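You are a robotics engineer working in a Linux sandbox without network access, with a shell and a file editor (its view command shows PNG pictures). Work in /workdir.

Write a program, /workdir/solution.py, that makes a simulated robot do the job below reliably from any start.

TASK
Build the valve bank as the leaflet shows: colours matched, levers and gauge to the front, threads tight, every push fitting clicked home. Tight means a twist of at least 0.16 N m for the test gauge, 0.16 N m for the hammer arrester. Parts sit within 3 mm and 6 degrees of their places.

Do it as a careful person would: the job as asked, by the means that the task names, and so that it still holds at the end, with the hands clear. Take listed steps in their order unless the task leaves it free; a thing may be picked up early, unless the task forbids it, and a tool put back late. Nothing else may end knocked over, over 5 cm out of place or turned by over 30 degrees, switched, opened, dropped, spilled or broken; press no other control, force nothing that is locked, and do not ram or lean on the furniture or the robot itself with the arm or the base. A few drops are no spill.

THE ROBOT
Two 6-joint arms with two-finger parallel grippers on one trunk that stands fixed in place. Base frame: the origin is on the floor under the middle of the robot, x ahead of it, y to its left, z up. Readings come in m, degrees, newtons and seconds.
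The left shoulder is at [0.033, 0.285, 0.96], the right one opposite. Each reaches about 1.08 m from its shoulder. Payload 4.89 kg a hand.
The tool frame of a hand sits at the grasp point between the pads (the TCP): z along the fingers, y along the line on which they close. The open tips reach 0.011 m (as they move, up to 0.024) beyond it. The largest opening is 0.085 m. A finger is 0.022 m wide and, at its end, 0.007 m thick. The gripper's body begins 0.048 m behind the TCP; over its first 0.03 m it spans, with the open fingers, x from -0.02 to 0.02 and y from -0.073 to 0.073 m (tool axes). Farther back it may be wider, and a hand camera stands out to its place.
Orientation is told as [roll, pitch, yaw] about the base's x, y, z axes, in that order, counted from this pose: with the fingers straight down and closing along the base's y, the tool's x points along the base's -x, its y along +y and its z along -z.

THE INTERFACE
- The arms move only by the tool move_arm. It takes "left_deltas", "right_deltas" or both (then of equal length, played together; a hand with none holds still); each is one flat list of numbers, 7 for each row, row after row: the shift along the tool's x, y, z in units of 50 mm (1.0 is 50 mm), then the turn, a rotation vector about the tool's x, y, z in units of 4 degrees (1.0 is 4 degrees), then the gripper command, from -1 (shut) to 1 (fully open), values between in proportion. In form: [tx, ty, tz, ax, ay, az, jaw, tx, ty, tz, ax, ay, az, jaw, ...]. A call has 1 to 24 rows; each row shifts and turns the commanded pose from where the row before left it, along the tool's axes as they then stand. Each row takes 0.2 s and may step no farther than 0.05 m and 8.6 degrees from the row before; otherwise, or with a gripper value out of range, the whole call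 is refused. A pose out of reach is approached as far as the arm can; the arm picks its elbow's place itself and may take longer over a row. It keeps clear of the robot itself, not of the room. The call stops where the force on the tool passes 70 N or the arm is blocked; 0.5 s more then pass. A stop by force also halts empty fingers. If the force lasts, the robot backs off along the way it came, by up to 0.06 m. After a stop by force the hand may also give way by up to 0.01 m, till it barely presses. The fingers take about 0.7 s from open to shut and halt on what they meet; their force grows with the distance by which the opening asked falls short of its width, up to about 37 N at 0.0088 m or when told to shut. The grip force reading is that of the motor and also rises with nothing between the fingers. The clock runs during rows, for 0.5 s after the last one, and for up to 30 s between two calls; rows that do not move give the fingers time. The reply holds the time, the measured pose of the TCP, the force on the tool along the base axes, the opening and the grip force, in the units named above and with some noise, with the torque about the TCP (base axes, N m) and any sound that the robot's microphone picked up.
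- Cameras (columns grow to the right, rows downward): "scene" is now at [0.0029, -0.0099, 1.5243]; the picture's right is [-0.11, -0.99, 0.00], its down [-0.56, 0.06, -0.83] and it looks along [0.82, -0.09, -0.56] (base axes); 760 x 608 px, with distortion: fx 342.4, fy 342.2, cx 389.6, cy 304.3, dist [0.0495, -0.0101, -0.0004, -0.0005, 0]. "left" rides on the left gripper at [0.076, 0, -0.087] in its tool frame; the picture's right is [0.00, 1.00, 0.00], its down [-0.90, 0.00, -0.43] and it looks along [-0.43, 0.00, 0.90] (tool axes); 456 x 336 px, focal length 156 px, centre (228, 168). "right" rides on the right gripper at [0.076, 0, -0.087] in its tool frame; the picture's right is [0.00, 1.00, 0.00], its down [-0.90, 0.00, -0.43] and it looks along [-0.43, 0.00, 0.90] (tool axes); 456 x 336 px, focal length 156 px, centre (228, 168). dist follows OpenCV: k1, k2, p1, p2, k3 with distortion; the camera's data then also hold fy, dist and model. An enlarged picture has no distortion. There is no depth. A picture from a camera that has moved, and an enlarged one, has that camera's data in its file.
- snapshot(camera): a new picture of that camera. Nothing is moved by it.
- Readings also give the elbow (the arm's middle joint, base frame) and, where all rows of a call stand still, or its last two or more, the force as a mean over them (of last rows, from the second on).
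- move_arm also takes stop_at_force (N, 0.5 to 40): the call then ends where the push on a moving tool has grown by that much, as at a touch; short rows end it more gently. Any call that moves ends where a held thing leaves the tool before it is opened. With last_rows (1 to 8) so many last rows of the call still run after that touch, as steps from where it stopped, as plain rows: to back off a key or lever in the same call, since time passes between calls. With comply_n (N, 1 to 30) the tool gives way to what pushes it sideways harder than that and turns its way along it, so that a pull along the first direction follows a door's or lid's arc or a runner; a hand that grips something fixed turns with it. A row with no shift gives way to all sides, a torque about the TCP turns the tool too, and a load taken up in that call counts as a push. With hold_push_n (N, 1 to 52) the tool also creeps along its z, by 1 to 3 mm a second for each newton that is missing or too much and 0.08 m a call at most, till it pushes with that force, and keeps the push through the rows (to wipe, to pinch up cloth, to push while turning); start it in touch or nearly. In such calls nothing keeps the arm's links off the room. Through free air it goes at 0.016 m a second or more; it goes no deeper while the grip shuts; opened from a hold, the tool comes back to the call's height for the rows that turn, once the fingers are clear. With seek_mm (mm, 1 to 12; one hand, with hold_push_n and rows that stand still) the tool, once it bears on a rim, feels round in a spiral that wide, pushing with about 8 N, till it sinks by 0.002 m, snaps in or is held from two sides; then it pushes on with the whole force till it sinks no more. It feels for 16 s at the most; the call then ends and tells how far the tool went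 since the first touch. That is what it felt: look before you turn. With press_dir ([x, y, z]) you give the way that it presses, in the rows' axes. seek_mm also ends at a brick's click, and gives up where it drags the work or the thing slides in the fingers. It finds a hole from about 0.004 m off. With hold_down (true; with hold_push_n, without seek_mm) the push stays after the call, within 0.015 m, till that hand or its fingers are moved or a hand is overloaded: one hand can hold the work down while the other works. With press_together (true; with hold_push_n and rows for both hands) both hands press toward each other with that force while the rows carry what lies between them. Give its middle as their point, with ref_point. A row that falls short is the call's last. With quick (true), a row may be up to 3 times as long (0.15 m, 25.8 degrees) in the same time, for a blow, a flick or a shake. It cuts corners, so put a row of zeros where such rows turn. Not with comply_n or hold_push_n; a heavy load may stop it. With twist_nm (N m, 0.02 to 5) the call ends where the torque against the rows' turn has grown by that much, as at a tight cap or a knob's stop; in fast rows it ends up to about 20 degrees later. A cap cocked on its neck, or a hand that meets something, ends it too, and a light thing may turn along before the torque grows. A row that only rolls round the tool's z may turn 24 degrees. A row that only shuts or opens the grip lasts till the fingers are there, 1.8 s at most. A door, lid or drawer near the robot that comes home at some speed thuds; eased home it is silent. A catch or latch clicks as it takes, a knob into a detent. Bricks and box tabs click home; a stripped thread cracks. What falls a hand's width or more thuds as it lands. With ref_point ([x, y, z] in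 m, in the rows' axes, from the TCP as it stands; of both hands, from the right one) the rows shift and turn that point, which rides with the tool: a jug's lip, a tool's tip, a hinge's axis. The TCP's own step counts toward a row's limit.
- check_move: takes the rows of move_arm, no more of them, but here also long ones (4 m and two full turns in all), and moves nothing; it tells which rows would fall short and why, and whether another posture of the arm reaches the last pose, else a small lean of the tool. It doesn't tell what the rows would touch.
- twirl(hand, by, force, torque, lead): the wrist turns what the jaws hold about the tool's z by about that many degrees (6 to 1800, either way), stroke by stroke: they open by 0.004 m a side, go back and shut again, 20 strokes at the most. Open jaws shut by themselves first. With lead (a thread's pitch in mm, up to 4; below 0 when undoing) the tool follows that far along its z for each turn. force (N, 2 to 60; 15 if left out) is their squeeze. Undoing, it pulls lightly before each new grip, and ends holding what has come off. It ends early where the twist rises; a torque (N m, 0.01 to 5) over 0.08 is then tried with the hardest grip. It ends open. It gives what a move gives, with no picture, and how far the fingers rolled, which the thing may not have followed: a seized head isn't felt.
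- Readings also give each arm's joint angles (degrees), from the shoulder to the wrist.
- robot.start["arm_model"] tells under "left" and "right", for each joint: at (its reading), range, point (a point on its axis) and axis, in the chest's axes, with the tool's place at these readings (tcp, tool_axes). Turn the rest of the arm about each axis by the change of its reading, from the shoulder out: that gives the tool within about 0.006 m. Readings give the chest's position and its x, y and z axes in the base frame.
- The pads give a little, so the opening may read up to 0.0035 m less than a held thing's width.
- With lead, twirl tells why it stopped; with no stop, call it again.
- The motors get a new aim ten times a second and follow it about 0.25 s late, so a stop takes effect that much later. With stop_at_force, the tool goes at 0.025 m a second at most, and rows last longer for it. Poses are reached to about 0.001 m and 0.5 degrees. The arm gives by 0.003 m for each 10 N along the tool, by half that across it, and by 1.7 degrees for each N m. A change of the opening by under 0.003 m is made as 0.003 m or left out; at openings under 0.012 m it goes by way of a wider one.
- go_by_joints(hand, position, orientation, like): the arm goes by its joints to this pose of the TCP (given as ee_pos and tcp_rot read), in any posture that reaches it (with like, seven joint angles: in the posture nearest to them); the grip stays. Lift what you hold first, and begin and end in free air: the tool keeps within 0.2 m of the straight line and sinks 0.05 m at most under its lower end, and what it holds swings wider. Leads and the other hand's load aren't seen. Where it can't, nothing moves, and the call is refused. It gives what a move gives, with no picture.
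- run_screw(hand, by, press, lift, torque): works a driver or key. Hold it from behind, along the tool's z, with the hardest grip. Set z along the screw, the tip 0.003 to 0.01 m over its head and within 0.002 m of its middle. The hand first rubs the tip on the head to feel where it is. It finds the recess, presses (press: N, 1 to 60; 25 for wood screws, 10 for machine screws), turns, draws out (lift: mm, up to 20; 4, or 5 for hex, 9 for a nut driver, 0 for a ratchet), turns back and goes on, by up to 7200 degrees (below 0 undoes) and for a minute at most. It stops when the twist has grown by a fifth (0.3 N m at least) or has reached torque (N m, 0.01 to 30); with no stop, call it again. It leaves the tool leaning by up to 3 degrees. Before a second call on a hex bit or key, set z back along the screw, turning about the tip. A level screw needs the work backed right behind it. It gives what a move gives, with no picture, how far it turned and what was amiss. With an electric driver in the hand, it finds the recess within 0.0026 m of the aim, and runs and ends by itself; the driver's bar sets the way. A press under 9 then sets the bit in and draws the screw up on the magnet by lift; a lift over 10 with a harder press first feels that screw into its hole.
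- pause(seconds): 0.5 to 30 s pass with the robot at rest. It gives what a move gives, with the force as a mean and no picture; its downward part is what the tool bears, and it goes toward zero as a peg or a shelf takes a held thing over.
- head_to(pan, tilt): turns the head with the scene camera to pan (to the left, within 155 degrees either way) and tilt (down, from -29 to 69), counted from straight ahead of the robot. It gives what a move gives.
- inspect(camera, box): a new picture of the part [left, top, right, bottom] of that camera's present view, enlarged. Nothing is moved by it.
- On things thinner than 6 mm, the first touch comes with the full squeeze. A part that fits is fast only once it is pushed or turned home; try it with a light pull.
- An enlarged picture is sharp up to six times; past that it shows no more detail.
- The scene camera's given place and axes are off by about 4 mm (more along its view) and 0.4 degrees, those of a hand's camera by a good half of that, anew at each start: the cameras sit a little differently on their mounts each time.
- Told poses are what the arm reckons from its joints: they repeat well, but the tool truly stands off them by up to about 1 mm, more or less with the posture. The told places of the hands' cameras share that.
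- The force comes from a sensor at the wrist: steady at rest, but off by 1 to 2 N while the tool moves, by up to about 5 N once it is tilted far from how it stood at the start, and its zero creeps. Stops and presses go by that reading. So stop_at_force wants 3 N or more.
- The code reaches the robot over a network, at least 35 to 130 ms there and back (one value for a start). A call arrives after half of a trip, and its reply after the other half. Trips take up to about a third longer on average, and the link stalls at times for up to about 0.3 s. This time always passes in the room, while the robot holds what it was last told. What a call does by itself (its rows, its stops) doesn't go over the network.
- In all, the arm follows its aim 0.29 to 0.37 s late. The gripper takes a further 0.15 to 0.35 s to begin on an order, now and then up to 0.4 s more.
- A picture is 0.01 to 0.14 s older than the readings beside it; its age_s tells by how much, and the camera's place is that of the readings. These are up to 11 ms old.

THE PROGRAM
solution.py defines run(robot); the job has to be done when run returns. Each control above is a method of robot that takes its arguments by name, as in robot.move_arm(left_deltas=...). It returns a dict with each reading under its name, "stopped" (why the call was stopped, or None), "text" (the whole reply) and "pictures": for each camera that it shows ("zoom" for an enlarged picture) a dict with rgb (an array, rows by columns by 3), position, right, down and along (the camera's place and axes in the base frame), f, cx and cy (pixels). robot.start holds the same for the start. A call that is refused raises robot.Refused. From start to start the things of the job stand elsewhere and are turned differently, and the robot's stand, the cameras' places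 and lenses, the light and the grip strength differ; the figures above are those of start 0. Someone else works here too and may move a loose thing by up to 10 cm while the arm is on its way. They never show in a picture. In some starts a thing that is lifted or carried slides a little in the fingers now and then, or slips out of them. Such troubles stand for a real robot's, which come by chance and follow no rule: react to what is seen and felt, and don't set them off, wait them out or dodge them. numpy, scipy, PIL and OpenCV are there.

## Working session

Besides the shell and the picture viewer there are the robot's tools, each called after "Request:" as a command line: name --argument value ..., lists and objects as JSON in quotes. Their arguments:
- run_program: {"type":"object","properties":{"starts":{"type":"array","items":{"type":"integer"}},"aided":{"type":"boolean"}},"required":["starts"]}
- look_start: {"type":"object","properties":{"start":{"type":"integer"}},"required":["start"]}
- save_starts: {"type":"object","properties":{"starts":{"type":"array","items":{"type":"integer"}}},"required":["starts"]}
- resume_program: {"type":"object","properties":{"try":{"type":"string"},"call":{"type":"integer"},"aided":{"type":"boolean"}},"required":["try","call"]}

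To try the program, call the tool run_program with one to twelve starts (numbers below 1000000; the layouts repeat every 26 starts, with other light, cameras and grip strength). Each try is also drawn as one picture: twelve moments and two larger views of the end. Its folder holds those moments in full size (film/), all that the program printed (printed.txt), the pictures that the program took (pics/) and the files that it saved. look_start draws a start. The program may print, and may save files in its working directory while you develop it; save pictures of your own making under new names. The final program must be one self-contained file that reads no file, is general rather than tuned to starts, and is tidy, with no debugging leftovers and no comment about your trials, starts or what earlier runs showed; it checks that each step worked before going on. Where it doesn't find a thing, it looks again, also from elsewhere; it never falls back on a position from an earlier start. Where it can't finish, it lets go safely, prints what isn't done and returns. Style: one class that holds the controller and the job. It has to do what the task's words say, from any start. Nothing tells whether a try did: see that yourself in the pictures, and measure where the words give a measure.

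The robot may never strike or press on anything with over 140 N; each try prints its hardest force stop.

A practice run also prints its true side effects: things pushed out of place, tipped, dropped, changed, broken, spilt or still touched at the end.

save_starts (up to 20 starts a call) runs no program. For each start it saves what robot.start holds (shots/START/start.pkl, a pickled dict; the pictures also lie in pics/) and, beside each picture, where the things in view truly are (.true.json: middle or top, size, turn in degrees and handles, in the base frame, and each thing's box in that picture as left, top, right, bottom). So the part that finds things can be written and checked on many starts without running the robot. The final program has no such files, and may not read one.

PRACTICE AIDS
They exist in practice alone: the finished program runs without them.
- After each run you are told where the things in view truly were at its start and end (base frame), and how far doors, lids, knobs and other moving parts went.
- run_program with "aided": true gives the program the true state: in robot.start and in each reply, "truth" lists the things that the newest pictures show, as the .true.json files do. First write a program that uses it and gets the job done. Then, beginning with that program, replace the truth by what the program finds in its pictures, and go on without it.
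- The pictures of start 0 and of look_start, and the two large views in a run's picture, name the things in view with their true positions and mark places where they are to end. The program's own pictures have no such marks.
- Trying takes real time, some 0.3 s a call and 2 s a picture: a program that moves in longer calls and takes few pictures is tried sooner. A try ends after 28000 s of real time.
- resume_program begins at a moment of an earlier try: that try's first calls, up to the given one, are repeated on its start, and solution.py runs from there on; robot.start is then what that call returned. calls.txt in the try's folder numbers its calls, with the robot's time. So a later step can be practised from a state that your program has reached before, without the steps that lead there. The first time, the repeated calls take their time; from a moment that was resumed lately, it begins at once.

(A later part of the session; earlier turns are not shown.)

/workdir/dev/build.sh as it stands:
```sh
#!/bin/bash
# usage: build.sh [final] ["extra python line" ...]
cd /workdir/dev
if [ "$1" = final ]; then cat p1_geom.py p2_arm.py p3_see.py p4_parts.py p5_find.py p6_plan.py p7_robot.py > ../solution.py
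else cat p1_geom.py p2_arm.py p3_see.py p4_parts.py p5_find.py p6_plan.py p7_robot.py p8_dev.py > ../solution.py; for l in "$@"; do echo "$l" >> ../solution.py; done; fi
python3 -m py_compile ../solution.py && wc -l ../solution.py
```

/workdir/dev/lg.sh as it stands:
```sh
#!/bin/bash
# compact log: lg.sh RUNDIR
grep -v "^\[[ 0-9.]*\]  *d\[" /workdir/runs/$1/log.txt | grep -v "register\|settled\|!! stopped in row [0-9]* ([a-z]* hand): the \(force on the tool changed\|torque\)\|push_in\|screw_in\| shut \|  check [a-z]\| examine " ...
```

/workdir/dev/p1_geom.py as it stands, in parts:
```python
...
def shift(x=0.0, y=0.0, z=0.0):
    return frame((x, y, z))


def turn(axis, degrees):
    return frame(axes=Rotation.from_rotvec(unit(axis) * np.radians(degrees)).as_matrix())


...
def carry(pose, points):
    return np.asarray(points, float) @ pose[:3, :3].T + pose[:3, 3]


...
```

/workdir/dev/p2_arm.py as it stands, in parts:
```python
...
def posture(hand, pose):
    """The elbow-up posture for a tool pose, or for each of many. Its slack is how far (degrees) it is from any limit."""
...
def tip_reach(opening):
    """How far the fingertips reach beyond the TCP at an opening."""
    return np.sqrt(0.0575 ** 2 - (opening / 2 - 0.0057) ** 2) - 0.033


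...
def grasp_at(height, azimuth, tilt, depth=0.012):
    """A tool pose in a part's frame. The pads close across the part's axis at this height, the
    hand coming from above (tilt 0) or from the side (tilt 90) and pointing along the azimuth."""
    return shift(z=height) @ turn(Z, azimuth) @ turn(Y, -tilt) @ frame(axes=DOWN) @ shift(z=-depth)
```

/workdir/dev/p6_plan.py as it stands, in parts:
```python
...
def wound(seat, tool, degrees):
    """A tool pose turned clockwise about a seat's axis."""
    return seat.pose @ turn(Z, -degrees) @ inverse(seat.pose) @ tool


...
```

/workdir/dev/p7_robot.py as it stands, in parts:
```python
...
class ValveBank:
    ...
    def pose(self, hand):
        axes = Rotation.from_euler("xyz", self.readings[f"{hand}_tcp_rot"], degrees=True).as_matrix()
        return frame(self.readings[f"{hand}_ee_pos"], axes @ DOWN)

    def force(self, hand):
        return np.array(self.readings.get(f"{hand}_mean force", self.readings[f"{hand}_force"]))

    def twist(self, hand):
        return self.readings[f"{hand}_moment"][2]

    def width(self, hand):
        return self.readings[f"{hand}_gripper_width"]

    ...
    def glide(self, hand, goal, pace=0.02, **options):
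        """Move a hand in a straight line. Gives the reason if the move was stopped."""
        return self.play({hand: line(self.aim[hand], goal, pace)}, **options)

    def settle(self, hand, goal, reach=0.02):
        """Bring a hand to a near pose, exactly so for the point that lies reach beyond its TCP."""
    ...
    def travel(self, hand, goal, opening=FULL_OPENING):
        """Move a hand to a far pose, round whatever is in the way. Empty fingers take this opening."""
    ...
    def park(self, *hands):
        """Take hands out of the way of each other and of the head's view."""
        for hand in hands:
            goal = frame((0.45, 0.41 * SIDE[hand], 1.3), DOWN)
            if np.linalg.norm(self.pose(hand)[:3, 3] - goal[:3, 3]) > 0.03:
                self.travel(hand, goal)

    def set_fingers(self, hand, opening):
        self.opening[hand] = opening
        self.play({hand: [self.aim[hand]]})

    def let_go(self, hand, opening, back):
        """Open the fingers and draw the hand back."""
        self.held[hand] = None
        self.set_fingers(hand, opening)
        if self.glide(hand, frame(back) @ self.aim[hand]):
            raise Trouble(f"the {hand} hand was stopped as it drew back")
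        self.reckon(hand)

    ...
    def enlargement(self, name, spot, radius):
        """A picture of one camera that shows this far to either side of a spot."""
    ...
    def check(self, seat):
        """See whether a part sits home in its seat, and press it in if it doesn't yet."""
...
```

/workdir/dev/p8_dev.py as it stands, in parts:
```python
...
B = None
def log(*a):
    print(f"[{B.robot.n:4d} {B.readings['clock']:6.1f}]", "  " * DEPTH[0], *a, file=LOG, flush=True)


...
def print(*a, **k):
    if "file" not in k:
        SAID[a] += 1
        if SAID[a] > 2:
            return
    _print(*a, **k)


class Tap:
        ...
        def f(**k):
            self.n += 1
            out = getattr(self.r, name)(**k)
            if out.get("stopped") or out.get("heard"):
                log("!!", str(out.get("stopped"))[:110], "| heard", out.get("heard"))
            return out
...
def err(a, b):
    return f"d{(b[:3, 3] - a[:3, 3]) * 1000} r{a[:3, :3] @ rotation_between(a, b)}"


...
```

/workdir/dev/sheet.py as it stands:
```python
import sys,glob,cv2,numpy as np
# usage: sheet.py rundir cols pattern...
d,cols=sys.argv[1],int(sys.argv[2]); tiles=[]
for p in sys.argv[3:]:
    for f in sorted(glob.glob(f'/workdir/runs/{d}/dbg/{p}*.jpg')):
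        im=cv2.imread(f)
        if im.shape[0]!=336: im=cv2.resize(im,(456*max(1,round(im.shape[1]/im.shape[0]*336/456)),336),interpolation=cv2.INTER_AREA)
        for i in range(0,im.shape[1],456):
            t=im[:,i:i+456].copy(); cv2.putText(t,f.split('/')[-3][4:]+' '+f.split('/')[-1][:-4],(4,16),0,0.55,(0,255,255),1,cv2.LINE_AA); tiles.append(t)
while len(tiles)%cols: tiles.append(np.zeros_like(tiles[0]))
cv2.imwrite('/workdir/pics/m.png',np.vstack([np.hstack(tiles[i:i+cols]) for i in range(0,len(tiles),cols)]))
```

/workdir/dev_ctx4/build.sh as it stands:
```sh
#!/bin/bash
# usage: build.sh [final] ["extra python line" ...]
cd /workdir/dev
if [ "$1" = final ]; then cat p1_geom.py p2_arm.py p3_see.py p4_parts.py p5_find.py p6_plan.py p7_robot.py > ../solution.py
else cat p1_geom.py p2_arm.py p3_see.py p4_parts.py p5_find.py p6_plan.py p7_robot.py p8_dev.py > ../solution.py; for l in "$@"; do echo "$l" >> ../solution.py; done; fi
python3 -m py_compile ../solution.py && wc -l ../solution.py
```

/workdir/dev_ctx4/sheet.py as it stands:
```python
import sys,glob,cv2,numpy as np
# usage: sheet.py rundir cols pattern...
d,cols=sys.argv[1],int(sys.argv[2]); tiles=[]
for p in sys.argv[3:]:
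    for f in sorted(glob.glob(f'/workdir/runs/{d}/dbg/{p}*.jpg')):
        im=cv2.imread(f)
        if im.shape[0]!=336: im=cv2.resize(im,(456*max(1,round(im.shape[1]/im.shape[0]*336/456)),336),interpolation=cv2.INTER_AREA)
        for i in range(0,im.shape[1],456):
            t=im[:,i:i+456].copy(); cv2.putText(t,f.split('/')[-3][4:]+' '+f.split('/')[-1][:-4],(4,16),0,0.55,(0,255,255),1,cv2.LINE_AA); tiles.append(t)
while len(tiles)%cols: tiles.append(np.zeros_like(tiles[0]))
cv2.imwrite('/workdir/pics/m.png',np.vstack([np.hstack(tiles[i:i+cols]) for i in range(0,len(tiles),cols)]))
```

View /workdir/pics/m.png

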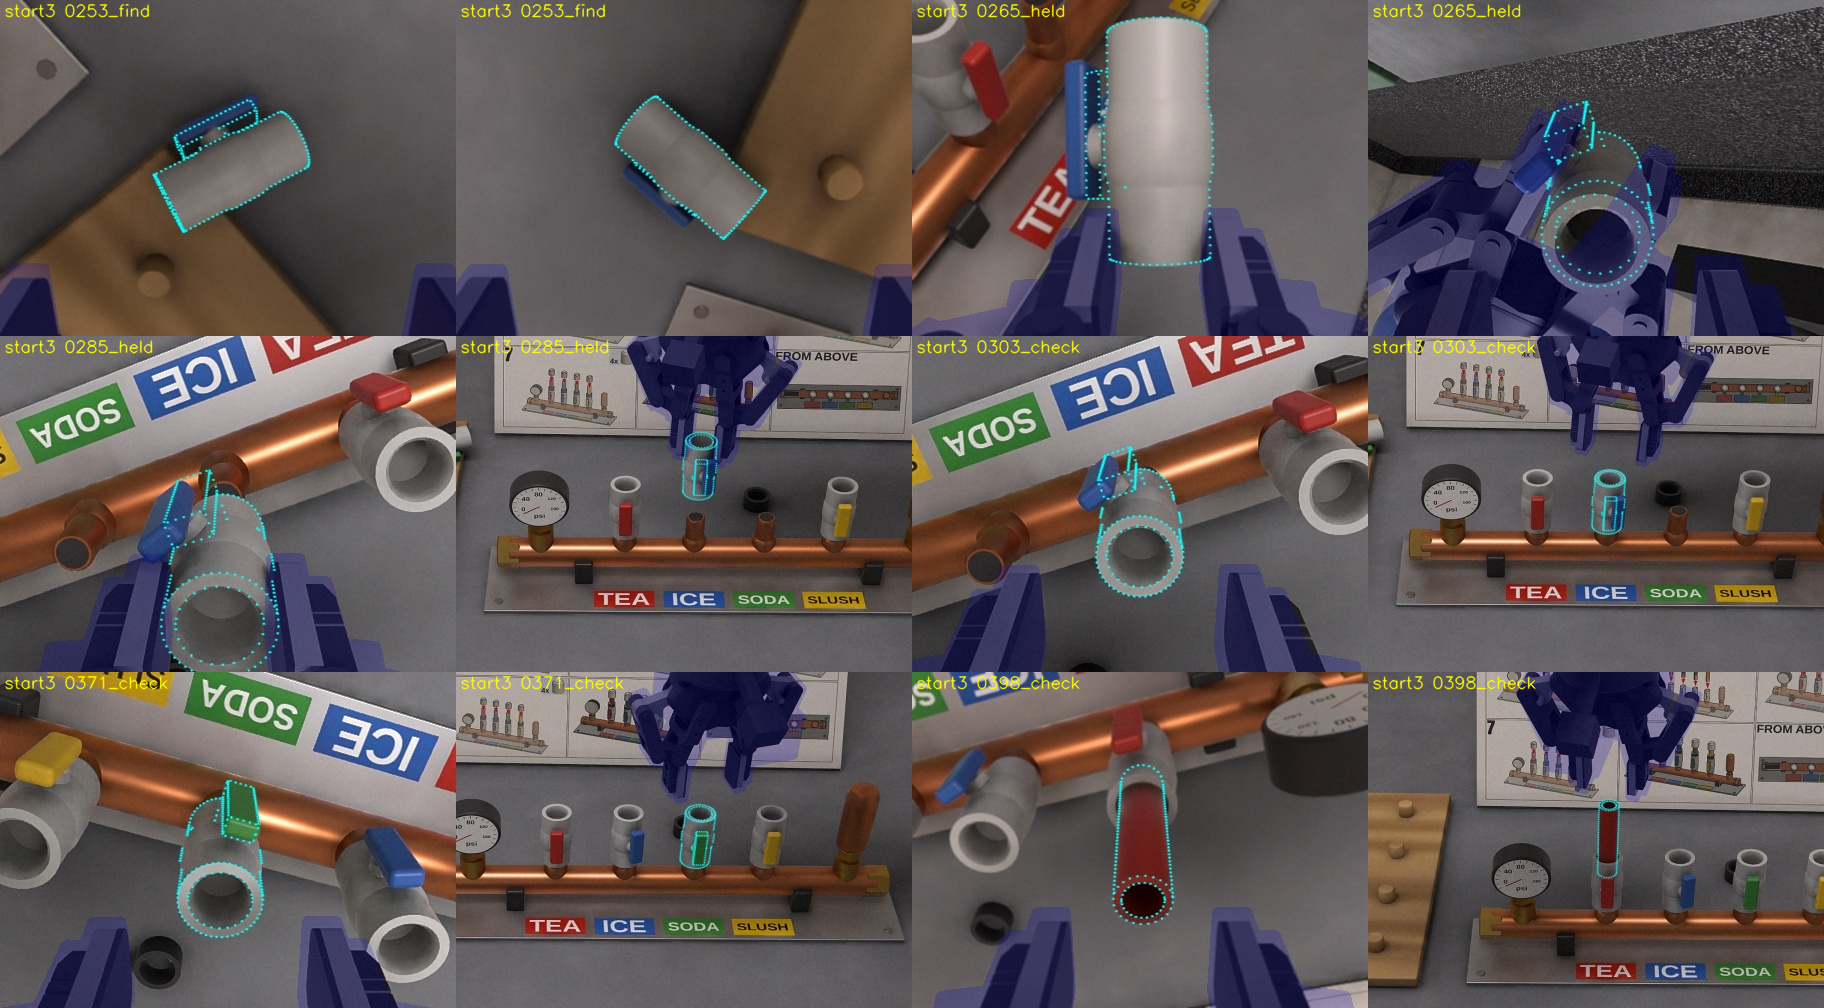

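```bash
cd /workdir/dev && ./lg.sh 024_start6 | awk '/fetch stop/{p=1} p' | cut -c1-170 | awk '/TROUBLE/{n++} n<3' | tail -32; ./lg.sh 024_start4 | grep -B7 -A1 TROUBLE | cut -c1-150
```

```text
[ 637 1126.1]    move_aside stop@[706, -196, 753]t0 tr1.22
[ 637 1126.1]    move_aside stop@[706, -196, 749]t180 tr0.88
[ 637 1126.1]    TROUBLE the stop can't be picked up
[ 637 1126.1]  fetch stop@[821, -90, 903]t0
[ 641 1136.1]      found (1s of 1) [stop@[769, -442, 753]t0 tr1.24]
[ 641 1136.1]    plan (0s) [<right w25 c0.4>]
[ 641 1136.1]    pick <right w25 c0.0 lean0 roll-4 op43> stop@[769, -442, 753]t0 tr1.24
[ 643 1140.2]      pre 0.88 d[-0.16 -0.11  0.04] r[-0.03  0.09 -0.09]
[ 646 1145.5]      took d[-0.12  0.16  0.57] r[0.26 0.15 0.19] w 0.0248 g 37.7 F [-0.35  0.35  1.36]
[ 647 1147.2]  plan (0s) [<right w25 c0.3>]
[ 647 1147.2]  mount <right w25 c0.0 lean0 roll-1 op43> stop@[821, -90, 903]t0
[ 650 1151.6]    held 0.91 0.92 0.91 tool axes: d[ 0.34 -0.36  0.63] r[0.1  0.51 0.  ] w 0.0248
[ 652 1156.3]    push d[ 0.02 -0.41  0.59] r[ 0.21 -0.05  0.05] F [-0.5  0.1  0.6]
[ 655 1158.1]      !! None | heard snap
[ 660 1162.9]  check 0.81 d[-0.54 -0.23 -0.29] r[ 0.12  0.29 -0.59]
[ 660 1162.9]  fetch stop@[821, -150, 903]t0
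[ 664 1173.1]      found (1s of 1) [stop@[717, -93, 753]t0 tr1.18]
[ 664 1173.1]    plan (0s) [<right w25 c0.4>]
[ 664 1173.1]    pick <right w25 c0.0 lean0 roll0 op43> stop@[717, -93, 753]t0 tr1.18
[ 666 1177.8]      pre 0.87 d[-0.08 -0.2   0.12] r[ 0.04  0.06 -0.07]
[ 671 1185.3]      took d[-0.13  0.05 -0.06] r[-0.48  0.04 -0.07] w 0.0248 g 38.7 F [-0.42  0.26  1.45]
[ 672 1187.0]  plan (0s) [<right w25 c0.3>]
[ 672 1187.0]  mount <right w25 c0.0 lean0 roll-5 op43> stop@[821, -150, 903]t0
[ 675 1190.8]    held 0.89 0.91 0.88 tool axes: d[ 0.09 -0.18  0.34] r[0.14 0.49 0.  ] w 0.0248
[ 677 1195.3]    push d[0.17 0.4  0.87] r[ 0.1  -0.19  0.05] F [ 0.1 -0.2  0.9]
[ 682 1199.0]      !! None | heard snap
[ 687 1203.6]  check 0.81 d[ 0.25  0.05 -0.55] r[0.  0.3 0.2]
[ 687 1203.6]  fetch stop@[820, 30, 903]t0
[ 691 1212.8]      found (1s of 2) [stop@[705, -196, 753]t0 tr1.30, stop@[705, -196, 749]t180 tr0.95]
[ 691 1212.8]    plan (1s) []
[ 691 1212.8]    move_aside stop@[705, -196, 753]t0 tr1.30
[ 691 1212.8]    move_aside stop@[705, -196, 749]t180 tr0.95
[ 534  958.4]    plan (1s) [<right w25 c2.3>]
[ 534  958.4]    pick <right w25 c0.1 lean8 roll-5 op43> cover@[651, -486, 746]t0 tr1.45
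[ 536  963.7]      pre 0.84 d[-0.03  0.    0.47] r[-0.09 -0.16 -0.  ]
[ 539  969.3]      took d[-0.19  0.28 -0.23] r[ 0.04 -0.13 -0.25] w 0.0248 g 48.7 F [ 0.74 -1.03  0.36]
[ 540  971.1]  plan (0s) [<right w25 c1.0>]
[ 540  971.1]  mount <right w25 c0.1 lean8 roll-24 op43> cover@[820, -200, 857]t0
[ 543  974.8]    held 0.91 0.91 0.90 tool axes: d[-0.02  0.56 -0.77] r[-0.44 -0.22  0.06] w 0.0248
[ 546  979.8]    TROUBLE the cover landed on the rim of its seat
[ 546  979.8]  plan (0s) [<right w25 c1.3>]
--
[ 655 1155.5]    plan (0s) [<right w25 c0.5>]
[ 655 1155.5]    pick <right w25 c0.1 lean0 roll3 op43> stop@[931, -501, 753]t0 tr1.24
[ 657 1159.7]      pre 0.90 d[-0.48  0.05  0.37] r[-0.   -0.02 -0.04]
[ 660 1165.1]      took d[-0.38 -0.12  0.17] r[ 0.04 -0.03 -0.08] w 0.0248 g 49.2 F [ 0.41 -1.01 -0.02]
[ 661 1166.8]  plan (0s) [<right w25 c0.3>]
[ 661 1166.8]  mount <right w25 c0.0 lean0 roll-4 op43> stop@[820, -140, 903]t0
[ 664 1171.8]    held 0.90 0.91 0.90 tool axes: d[ 0.7   0.44 -0.86] r[0.36 0.55 0.  ] w 0.0248
[ 669 1179.3]    TROUBLE the stop landed on the rim of its seat
[ 669 1179.3]  plan (0s) [<right w25 c0.4>]
```

```bash
cd /workdir/dev && ./lg.sh 024_start6 | awk '/fetch stop/{p=1} p' | cut -c1-200 | head -22; grep -B4 "TROUBLE" ../runs/024_start4/log.txt | cut -c1-190; python3 sheet.py 024_start6 4 060 061 062 063
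```

```text
[ 622 1095.3]  fetch stop@[820, 30, 903]t0
[ 626 1104.7]      found (0s of 1) [stop@[731, -579, 753]t0 tr1.24]
[ 626 1104.7]    plan (0s) [<right w25 c0.7>]
[ 626 1104.7]    pick <right w25 c0.1 lean8 roll1 op43> stop@[731, -579, 753]t0 tr1.24
[ 628 1108.8]      pre 0.86 d[-0.1   0.34  0.11] r[-0.04  0.06 -0.18]
[ 631 1113.5]      took d[-0.46  0.07  0.26] r[-0.38  0.13 -0.21] w 0.0248 g 37.5 F [0.   0.41 1.4 ]
[ 632 1115.2]  plan (0s) [<right w25 c0.4>]
[ 632 1115.2]  mount <right w25 c0.2 lean8 roll-9 op43> stop@[820, 30, 903]t0
[ 633 1115.2]    !! stopped in row 12 (right hand): the held thing left the tool; the commanded pose is now the measured one | heard thud
[ 633 1118.4]    TROUBLE the stop slipped out of the fingers
[ 633 1118.4]  fetch stop@[820, -30, 903]t0
[ 637 1126.1]      found (1s of 2) [stop@[706, -196, 753]t0 tr1.22, stop@[706, -196, 749]t180 tr0.88]
[ 637 1126.1]    plan (1s) []
[ 637 1126.1]    move_aside stop@[706, -196, 753]t0 tr1.22
[ 637 1126.1]    move_aside stop@[706, -196, 749]t180 tr0.88
[ 637 1126.1]    TROUBLE the stop can't be picked up
[ 637 1126.1]  fetch stop@[821, -90, 903]t0
[ 641 1136.1]      found (1s of 1) [stop@[769, -442, 753]t0 tr1.24]
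[ 641 1136.1]    plan (0s) [<right w25 c0.4>]
[ 641 1136.1]    pick <right w25 c0.0 lean0 roll-4 op43> stop@[769, -442, 753]t0 tr1.24
[ 643 1140.2]      pre 0.88 d[-0.16 -0.11  0.04] r[-0.03  0.09 -0.09]
[ 646 1145.5]      took d[-0.12  0.16  0.57] r[0.26 0.15 0.19] w 0.0248 g 37.7 F [-0.35  0.35  1.36]
[ 523  935.9]    pick <right w25 c0.0 lean0 roll8 op43> cover@[716, -275, 747]t0 tr1.47
[ 525  941.6]      pre 0.84 d[0.2  0.29 0.34] r[-0.08  0.01 -0.05]
[ 526  942.9]      settled 1 d[-0.   -0.3  -0.16] r[ 0.22 -0.07 -0.21]
[ 528  946.9]      shut 0.0
[ 530  949.8]      TROUBLE the fingers did not shut properly on the cover
--
[ 543  974.8]    register [ 0.56 -0.11 -0.66]
[ 543  974.8]    held 0.91 0.91 0.90 tool axes: d[-0.02  0.56 -0.77] r[-0.44 -0.22  0.06] w 0.0248
[ 544  977.4]    settled 1 d[-0.19 -0.16  0.27] r[-0.07 -0.41 -0.2 ]
[ 545  977.4]    !! stopped in row 3 (right hand): the force on the tool changed by as much as was asked; the commanded pose now l | heard None
[ 546  979.8]    TROUBLE the cover landed on the rim of its seat
--
[ 664 1171.8]    register [ 0.51 -0.21 -1.01]
[ 664 1171.8]    held 0.90 0.91 0.90 tool axes: d[ 0.7   0.44 -0.86] r[0.36 0.55 0.  ] w 0.0248
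[ 667 1176.9]    settled 3 d[-0.22  0.13  0.33] r[-0.19  0.03  0.1 ]
[ 668 1176.9]    !! stopped in row 3 (right hand): the force on the tool changed by as much as was asked; the commanded pose now l | heard None
[ 669 1179.3]    TROUBLE the stop landed on the rim of its seat
```

```bash
cd /workdir/runs && ls 024_start0/film 024_start0 | head -40; ls 024_start0/pics | tail -3; python3 - <<'EOF'
import cv2,glob
fs=sorted(glob.glob('/workdir/runs/024_start0/film/*'))
print([(f.split('/')[-1],cv2.imread(f).shape) for f in fs[-3:]])
EOF
cat /workdir/start0/pics/000_scene.json | head -c 600; ls /workdir/start0/pics /workdir/shots/0 /workdir/shots/0/pics 2>/dev/null
```

```text
024_start0:
calls.txt
dbg
film
film.png
log.txt
pics
printed.txt
solution.py
st

024_start0/film:
00_0s.png
01_57s.png
02_94s.png
03_140s.png
04_199s.png
05_284s.png
06_357s.png
07_497s.png
08_692s.png
09_855s.png
10_999s.png
11_1142s.png
692_zoom.png
693_zoom.json
693_zoom.png
[('09_855s.png', (400, 640, 3)), ('10_999s.png', (400, 640, 3)), ('11_1142s.png', (400, 640, 3))]
{"position": [0.0029, -0.0099, 1.5243], "right": [-0.1106, -0.9939, 0.0], "down": [-0.5591, 0.0622, -0.8267], "along": [0.8217, -0.0914, -0.5626], "f": 342.4, "cx": 389.6, "cy": 304.3, "fy": 342.2, "dist": [0.0495, -0.0101, -0.0004, -0.0005, 0], "model": "radial", "age_s": 0.026}/workdir/shots/0:
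pics
start.pkl

/workdir/shots/0/pics:
000_left.json
000_left.png
000_left.true.json
000_right.json
000_right.png
000_right.true.json
000_scene.json
000_scene.png
000_scene.true.json

/workdir/start0/pics:
000_left.json
000_left.png
000_right.json
000_right.png
000_scene.json
000_scene.png
```

```bash
cd /workdir/dev && ./lg.sh 024_start0 | grep -A9 "fetch cover" | head -24 | cut -c1-130; grep -A8 "push_in" ../runs/024_start0/log.txt | grep -A9 "\] 8$" | head -10 | cut -c1-150; ls ../runs/024_start0/st | tr '\n' ' '; cat /workdir/shots/0/pics/000_scene.true.json | head -c 900
```

```text
[ 432  771.0]  fetch cover@[820, 80, 857]t0
[ 437  785.6]      found (2s of 2) [cover@[720, -158, 746]t0 tr1.44, stop@[751, -219, 753]t0 tr1.07]
[ 437  785.6]    plan (2s) [<left w25 c2.3>]
[ 437  785.6]    pick <left w25 c0.1 lean8 roll2 op43> cover@[720, -158, 746]t0 tr1.44
[ 440  799.5]      pre 0.83 d[0.28 0.6  0.38] r[0.08 0.11 0.16]
[ 443  805.0]      took d[ 0.41  0.68 -0.57] r[-0.21  0.16 -0.05] w 0.0248 g 37.1 F [ 0.41 -0.63  1.26]
[ 444  806.8]  plan (0s) [<left w25 c1.0>]
[ 444  806.8]  mount <left w25 c0.1 lean8 roll-16 op43> cover@[820, 80, 857]t0
[ 447  811.1]    held 0.92 0.92 0.92 tool axes: d[ 0.51  0.08 -1.59] r[ 0.06  0.16 -0.01] w 0.0248
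[ 449  817.6]    push d[0.81 0.27 0.6 ] r[-0.02  0.05 -0.13] F [-0.8 -0.5  1.3]
--
[ 456  823.6]  fetch cover@[820, 20, 857]t0
[ 461  838.6]      found (0s of 1) [cover@[951, -226, 746]t0 tr1.41]
[ 461  838.6]    plan (1s) [<right w25 c2.5>]
[ 461  838.6]    pick <right w25 c0.1 lean8 roll-3 op43> cover@[951, -226, 746]t0 tr1.41
[ 463  843.8]      pre 0.83 d[-0.07 -0.04  0.24] r[-0.04  0.06 -0.06]
[ 466  848.8]      took d[-0.17  0.17 -0.13] r[-0.24 -0.14  0.02] w 0.0248 g 36.9 F [ 0.28  0.16 -0.92]
[ 467  850.5]  plan (0s) [<right w25 c1.1>]
[ 467  850.5]  mount <right w25 c0.2 lean8 roll-24 op43> cover@[820, 20, 857]t0
[ 470  855.0]    held 0.83 0.83 0.82 tool axes: d[ 0.32  0.58 -0.44] r[-0.47 -0.14  0.06] w 0.0248
[ 472  861.7]    push d[ 0.46  0.02 -0.15] r[ 0.09 -0.    0.02] F [ 0.1 -0.4  0.5]
--
[ 479  867.6]  fetch cover@[820, -40, 857]t0
[ 483  878.5]      found (0s of 1) [cover@[825, -530, 746]t1 tr1.29]
[ 449  817.6]    push_in left @[817.2, 81.6, 876.5] z[0.12, -0.07, -0.99] [0.4, -0.4, 0.8] 8
[ 450  818.6]        d[0.81 0.27 0.6 ] r[-0.02  0.05 -0.13] F [-1.4  0.   4.3] M [0.05, 0.01, 0.05] w 0.0248
[ 451  819.5]        d[0.81 0.27 0.6 ] r[-0.02  0.05 -0.13] F [-2.   0.4  9.4] M [0.07, 0.12, 0.04] w 0.0248
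[ 452  820.5]        d[0.81 0.27 0.6 ] r[-0.02  0.05 -0.13] F [-0.8  0.   2.9] M [0.01, -0.02, 0.04] w 0.0248
[ 454  823.6]  check cover@[820, 80, 857]t0
[ 456  823.6]    register [ 0.43 -0.41 -0.27]
[ 456  823.6]    register [ 0.23  0.07 -0.23]
[ 456  823.6]  check 0.82 d[0.51 0.08 0.34] r[-0.13  0.59  3.92]
[ 456  823.6]  fetch cover@[820, 20, 857]t0
--
0017.pkl 0028.pkl 0037.pkl 0093.pkl 0095.pkl 0106.pkl 0116.pkl 0126.pkl 0130.pkl 0182.pkl 0184.pkl 0195.pkl 0212.pkl 0214.pkl 0224.pkl 0241.pkl 0243.pkl 0253.pkl 0272.pkl 0274.pkl 0285.pkl 0295.pkl 0321.pkl 0323.pkl 0334.pkl 0347.pkl 0349.pkl 0359.pkl 0374.pkl 0376.pkl 0388.pkl 0402.pkl 0404.pkl 0416.pkl 0430.pkl 0432.pkl 0444.pkl 0454.pkl 0456.pkl 0467.pkl 0477.pkl 0479.pkl 0490.pkl 0502.pkl 0504.pkl 0514.pkl 0524.pkl 0526.pkl 0532.pkl 0542.pkl 0555.pkl 0557.pkl 0567.pkl 0580.pkl 0582.pkl 0596.pkl 0610.pkl 0612.pkl 0622.pkl 0637.pkl {"time_s": 0.0, "things": [{"name": "collet cover", "centre": [0.951, -0.226, 0.747], "size": [0.025, 0.025, 0.014], "yaw": 158.0, "tilt": 0, "foot_top_z": [0.74, 0.754], "box": [418, 330, 425, 337]}, {"name": "collet cover", "centre": [0.825, -0.53, 0.747], "size": [0.025, 0.025, 0.014], "yaw": -129.0, "tilt": 0, "foot_top_z": [0.74, 0.754], "box": [513, 347, 522, 356]}, {"name": "collet cover", "centre": [0.72, -0.158, 0.747], "size": [0.025, 0.025, 0.014], "yaw": -2.0, "tilt": 0, "foot_top_z": [0.74, 0.754], "box": [409, 378, 418, 388]}, {"name": "collet cover", "centre": [0.962, -0.3, 0.747], "size": [0.025, 0.025, 0.014], "yaw": 127.0, "tilt": 0, "foot_top_z": [0.74, 0.754]}, {"name": "red handled valve", "centre": [0.799, 0.338, 0.766], "size": [0.027, 0.038, 0.056], "yaw": 131.0, "tilt": 90, "foot_top_z": [0.746, 0.785], "box": [239, 364, 258, 380]}, {"name": "red line tube", "cen
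```

View /workdir/start0/pics/000_scene.png

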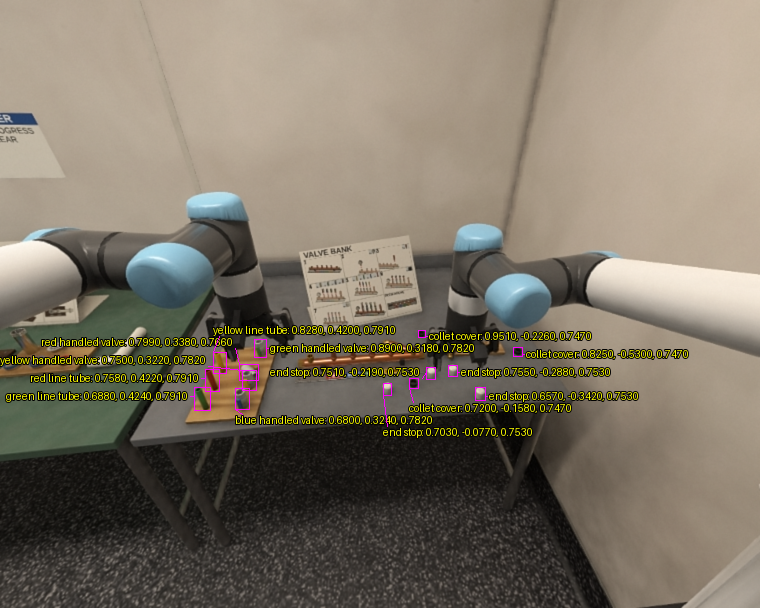

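```bash
cd /workdir/dev && cat > x1.txt <<'EOF'
import os
def EXPERIMENT(B):
    seats = [s for st in B.steps for s in st]
    if any(s.name == "cover" and s.state == "done" for s in seats):
        seat = next(s for s in seats if s.name == "cover" and s.state == "done")
        h = "left"
        tool = seat.pose @ grasp_at(0.0136, 0, 0, tip_reach(0.018))
        if abs(posture(h, tool).roll) > 90: tool = tool @ turn(Z, 180)
        B.travel(h, shift(z=0.07) @ tool, 0.04)
        B.settle(h, shift(z=0.008) @ tool)
        B.set_fingers(h, 0.018)
        rest = B.force(h)
        for i in range(22):
            B.glide(h, shift(z=-0.002) @ B.aim[h])
            log(err(tool, B.pose(h)), B.force(h) - rest, B.width(h))
            if (B.force(h) - rest)[2] > 58: break
        B.glide(h, shift(z=0.01) @ tool); B.let_go(h, 0.04, 0.07 * Z)
        seat.state = "set"; B.check(seat)
        B.park(h)
        lf = next(t for t in B.fixtures if t.name == "leaflet")
        for k, y in enumerate((0.1, -0.1)):
            for j, z in enumerate((0.08, 0.2)):
                cv2.imwrite(f"leaf{k}{j}.png", B.enlargement("scene", carry(lf.pose, (z * 0.5, y, z * 0.87)), 0.11)["rgb"][:, :, ::-1])
    else:
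        seat = next(s for s in seats if s.name == "blue valve")
        h = "right"
        tool = seat.pose @ turn(Z, 20) @ grasp_at(0.046, 0, 0, 0.016)
        if abs(posture(h, tool).roll) > 90: tool = tool @ turn(Z, 180)
        B.travel(h, shift(z=0.045) @ tool, 0.04)
        B.settle(h, tool); B.set_fingers(h, 0)
        rest = B.twist(h)
        for i in range(14):
            B.glide(h, wound(seat, B.aim[h], 1.5))
            log(err(tool, B.pose(h)), B.force(h), B.twist(h) - rest, B.width(h))
        B.let_go(h, 0.04, 0.05 * Z)
        seat.state = "set"; B.check(seat)
EOF
./build.sh 'RESUME="/workdir/runs/024_start0/st/0456.pkl"' "$(cat x1.txt)"
```

```text
2046 ../solution.py
```

Request:
resume_program --try "024_start0" --call 456

```text
start 0: the program ran to its end; ended at 862 s after 34 calls; force stops 0; side effects: none; picture: runs/025_start0/film.png
truly, at the start (base frame, m): collet cover middle [0.951, -0.226, 0.747], turned 158.0 degrees; collet cover middle [0.825, -0.53, 0.747], turned -129.0 degrees; collet cover middle [0.72, -0.158, 0.747], turned -2.0 degrees; collet cover middle [0.962, -0.3, 0.747], turned 127.0 degrees; red handled valve middle [0.799, 0.338, 0.766], turned 131.0 degrees; red line tube middle [0.758, 0.422, 0.791], turned -92.0 degrees; end stop middle [0.755, -0.288, 0.753], turned -24.0 degrees; blue handled valve middle [0.68, 0.324, 0.782], turned -92.0 degrees; blue line tube middle [0.898, 0.418, 0.791], turned -92.0 degrees; end stop middle [0.657, -0.342, 0.753], turned -104.0 degrees; green handled valve middle [0.89, 0.318, 0.782], turned -92.0 degrees; green line tube middle [0.688, 0.424, 0.791], turned -92.0 degrees; end stop middle [0.703, -0.077, 0.753], turned 7.0 degrees; yellow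 handled valve middle [0.75, 0.322, 0.782], turned -92.0 degrees; yellow line tube middle [0.828, 0.42, 0.791], turned -92.0 degrees; end stop middle [0.751, -0.219, 0.753], turned -35.0 degrees
truly, at the end (base frame, m): collet cover middle [0.951, -0.226, 0.747], turned 158.0 degrees; collet cover middle [0.825, -0.53, 0.747], turned -129.0 degrees; collet cover middle [0.821, 0.08, 0.857], turned -3.0 degrees; collet cover middle [0.962, -0.3, 0.747], turned 127.0 degrees; red handled valve middle [0.815, 0.08, 0.822], turned -91.0 degrees; red line tube middle [0.82, 0.08, 0.87], turned -123.0 degrees; end stop middle [0.755, -0.288, 0.753], turned -24.0 degrees; blue handled valve middle [0.815, 0.02, 0.822], turned -90.0 degrees; blue line tube middle [0.819, 0.02, 0.87], turned -117.0 degrees; end stop middle [0.657, -0.342, 0.753], turned -104.0 degrees; green handled valve middle [0.815, -0.04, 0.822], turned -90.0 degrees; green line tube middle [0.82, -0.04, 0.87], turned -129.0 degrees; end stop middle [0.703, -0.077, 0.753], turned 7.0 degrees; yellow handled valve middle [0.815, -0.1, 0.822], turned -90.0 degrees; yellow line tube middle [0.82, -0.1, 0.87], turned -139.0 degrees; end stop middle [0.751, -0.219, 0.753], turned -35.0 degrees
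```

```bash
cd /workdir/dev && ./build.sh 'RESUME="/workdir/runs/024_start3/st/0303.pkl"' "$(cat x1.txt)"; ls ../runs | tail -1; cut -c1-150 ../runs/025_start0/log.txt
```

```text
2046 ../solution.py
025_start0
[ 458  828.0]  settled 1 d[-0.01 -0.39  0.25] r[ 0.11 -0.03 -0.13]
[ 460  830.3]  d[ 0.19 -0.39  6.35] r[ 0.11 -0.03 -0.13] [-0.62 -0.01  0.62] 0.0178
[ 461  831.2]  d[ 0.09 -0.29  4.35] r[ 0.11 -0.03 -0.13] [-0.12  0.09  0.02] 0.0178
[ 462  832.2]  d[ 0.09 -0.39  2.15] r[ 0.11 -0.03 -0.13] [ 0.08 -0.51  0.12] 0.0178
[ 463  833.2]  d[-0.21 -0.59  0.45] r[ 0.11 -0.03 -0.13] [0.78 0.19 0.22] 0.0178
[ 464  834.1]  d[-0.11 -0.59  0.15] r[ 0.11 -0.03 -0.13] [-0.12 -0.51  3.22] 0.0178
[ 465  835.1]  d[-0.11 -0.59  0.05] r[ 0.11 -0.13 -0.13] [-0.32 -0.21  6.32] 0.0178
[ 466  836.0]  d[-0.11 -0.59  0.05] r[ 0.11 -0.13 -0.13] [-1.02  0.29  9.22] 0.0178
[ 467  837.0]  d[-0.11 -0.69  0.05] r[ 0.11 -0.23 -0.13] [-1.82  0.39 12.82] 0.0181
[ 468  837.9]  d[-0.11 -0.79 -0.05] r[ 0.21 -0.23 -0.13] [-2.42  0.89 16.02] 0.0181
[ 469  838.9]  d[-0.01 -0.79 -0.05] r[ 0.21 -0.33 -0.13] [-3.12  0.49 19.82] 0.0181
[ 470  839.9]  d[ 0.19 -0.89 -0.25] r[ 0.21 -0.43 -0.13] [-4.02  0.79 23.12] 0.0185
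[ 471  840.8]  d[ 0.29 -0.99 -0.25] r[ 0.31 -0.43 -0.13] [-5.02  1.29 26.72] 0.0185
[ 472  841.8]  d[ 0.49 -0.79 -0.25] r[ 0.11 -0.53 -0.13] [-5.22 -0.01 30.42] 0.0185
[ 473  842.7]  d[ 0.69 -0.99 -0.25] r[ 0.31 -0.53 -0.13] [-5.82  1.19 33.52] 0.0189
[ 474  843.7]  d[ 0.59 -0.79 -0.35] r[ 0.21 -0.73 -0.13] [-4.82  0.49 37.22] 0.0189
[ 475  844.6]  d[ 0.69 -1.09 -0.35] r[ 0.31 -0.83 -0.12] [-5.12  1.49 40.62] 0.0189
[ 476  846.2]  d[ 0.69 -0.89 -0.25] r[ 0.31 -0.93 -0.12] [-6.52  2.29 44.62] 0.0178
[ 477  848.2]  d[ 0.79 -0.99 -0.15] r[ 0.31 -0.93 -0.12] [-7.42  2.89 47.42] 0.0181
[ 478  849.1]  d[ 0.89 -0.89 -0.15] r[ 0.21 -0.93 -0.13] [-7.52  1.49 50.92] 0.0178
[ 479  850.8]  d[ 1.19 -0.79 -0.85] r[ 0.21 -0.93 -0.03] [-8.72  3.09 51.32] 0.0248
[ 480  852.4]  d[ 0.99 -0.89 -0.15] r[ 0.21 -1.13 -0.02] [-9.82  3.79 58.52] 0.0166
[ 481  852.4]  !! stopped in row 3 (left hand): the held thing left the tool; the commanded pose is now the measured one | heard None
[ 483  856.6]  check cover@[820, 80, 857]t0
[ 485  856.6]    register [ 0.61 -0.16 -0.15]
[ 485  856.6]    register [ 0.    0.09 -0.  ]
[ 485  856.6]  check 0.87 d[0.79 0.04 0.67] r[0.31 0.66 4.11]
```

Request:
resume_program --try "024_start3" --call 303

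```text
start 3: the program ran to its end; ended at 600 s after 21 calls; force stops 0; side effects: none; picture: runs/026_start3/film.png
truly, at the start (base frame, m): collet cover middle [0.88, -0.601, 0.747], turned -18.0 degrees; collet cover middle [0.923, -0.146, 0.747], turned 125.0 degrees; collet cover middle [0.66, -0.531, 0.747], turned -174.0 degrees; collet cover middle [0.65, -0.271, 0.747], turned -120.0 degrees; red handled valve middle [0.936, 0.178, 0.782], turned -91.0 degrees; red line tube middle [0.873, 0.279, 0.791], turned -91.0 degrees; end stop middle [1.003, -0.407, 0.753], turned 158.0 degrees; blue handled valve middle [0.743, 0.159, 0.759], turned -148.0 degrees; blue line tube middle [1.012, 0.276, 0.791], turned -91.0 degrees; end stop middle [0.705, -0.599, 0.753], turned 20.0 degrees; green handled valve middle [0.986, 0.155, 0.766], turned -159.0 degrees; green line tube middle [0.803, 0.28, 0.791], turned -91.0 degrees; end stop middle [0.941, -0.589, 0.753], turned -110.0 degrees; yellow handled valve middle [0.866, 0.179, 0.782], turned -91.0 degrees; yellow line tube middle [0.943, 0.277, 0.791], turned -91.0 degrees; end stop middle [0.863, -0.382, 0.753], turned 91.0 degrees
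truly, at the end (base frame, m): collet cover middle [0.88, -0.601, 0.747], turned -18.0 degrees; collet cover middle [0.923, -0.146, 0.747], turned 125.0 degrees; collet cover middle [0.65, -0.271, 0.747], turned -120.0 degrees; red handled valve middle [0.815, -0.02, 0.822], turned -90.0 degrees; red line tube middle [0.873, 0.279, 0.791], turned -91.0 degrees; end stop middle [1.003, -0.407, 0.753], turned 158.0 degrees; blue handled valve middle [0.815, -0.08, 0.822], turned -91.0 degrees; blue line tube middle [1.012, 0.276, 0.791], turned -91.0 degrees; green handled valve middle [0.986, 0.155, 0.766], turned -159.0 degrees; green line tube middle [0.803, 0.28, 0.791], turned -91.0 degrees; end stop middle [0.941, -0.589, 0.753], turned -110.0 degrees; yellow handled valve middle [0.815, -0.2, 0.822], turned -90.0 degrees; yellow line tube middle [0.943, 0.277, 0.791], turned -91.0 degrees; end stop middle [0.863, -0.382, 0.753], turned 91.0 degrees; test gauge middle [0.82, 0.052, 0.822], turned -89.0 degrees; hammer arrester middle [0.82, -0.272, 0.834], turned 85.0 degrees
```

```bash
cd /workdir/dev && cut -c1-130 ../runs/026_start3/log.txt | sed -n '2,6p;13,25p'; python3 - <<'EOF'
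import cv2,numpy as np
R='/workdir/runs/025_start0/'
im=np.vstack([np.hstack([cv2.imread(R+f'leaf{k}{j}.png') for k in (0,1)]) for j in (1,0)])
cv2.imwrite('/workdir/pics/m.png',im); print(im.shape)
EOF
```

```text
[ 306  583.0]  shut 0.0248
[ 307  584.0]  d[ 0.56 -0.32  0.18] r[-0.02 -0.02 -0.85] [ 1.1 -1.7  1.1] 0.14 0.0248
[ 308  585.0]  d[ 0.36 -0.12  0.18] r[-0.27 -0.21 -2.05] [ 4.  -0.9  0.8] 0.16 0.0248
[ 309  585.9]  d[ 0.36 -0.22  0.18] r[-0.15 -0.27 -3.85] [ 0.8 -2.4  1.1] 0.16 0.0248
[ 310  586.9]  d[ 0.46 -0.22  0.18] r[-0.18 -0.17 -5.65] [ 3.1 -2.   1.2] 0.17 0.0248
[ 317  593.6]  d[ 0.46 -0.42  0.18] r[ -0.18  -0.25 -16.05] [ 1.  -2.2  1.2] 0.18000000000000002 0.0248
[ 318  594.6]  d[ 0.46 -0.22  0.18] r[ -0.38  -0.29 -17.35] [ 0.8 -0.9  1.4] 0.14 0.0248
[ 319  595.6]  d[ 0.46 -0.42  0.18] r[ -0.18  -0.25 -18.55] [ 1.3 -1.8  1.4] 0.15000000000000002 0.0248
[ 320  596.5]  d[ 0.46 -0.52  0.18] r[ -0.07  -0.33 -20.25] [ 1.  -2.1  0.7] 0.16 0.0248
[ 322  599.3]  check blue valve@[815, -80, 822]t0
[ 324  599.3]    register [ 1.07 -0.09 -0.15]
[ 324  599.3]    register [-0.38 -0.06  0.2 ]
[ 324  599.3]  check 0.77 d[ 0.02 -0.04  0.14] r[-0.45 -0.62 -1.53]
(1214, 1520, 3)
```

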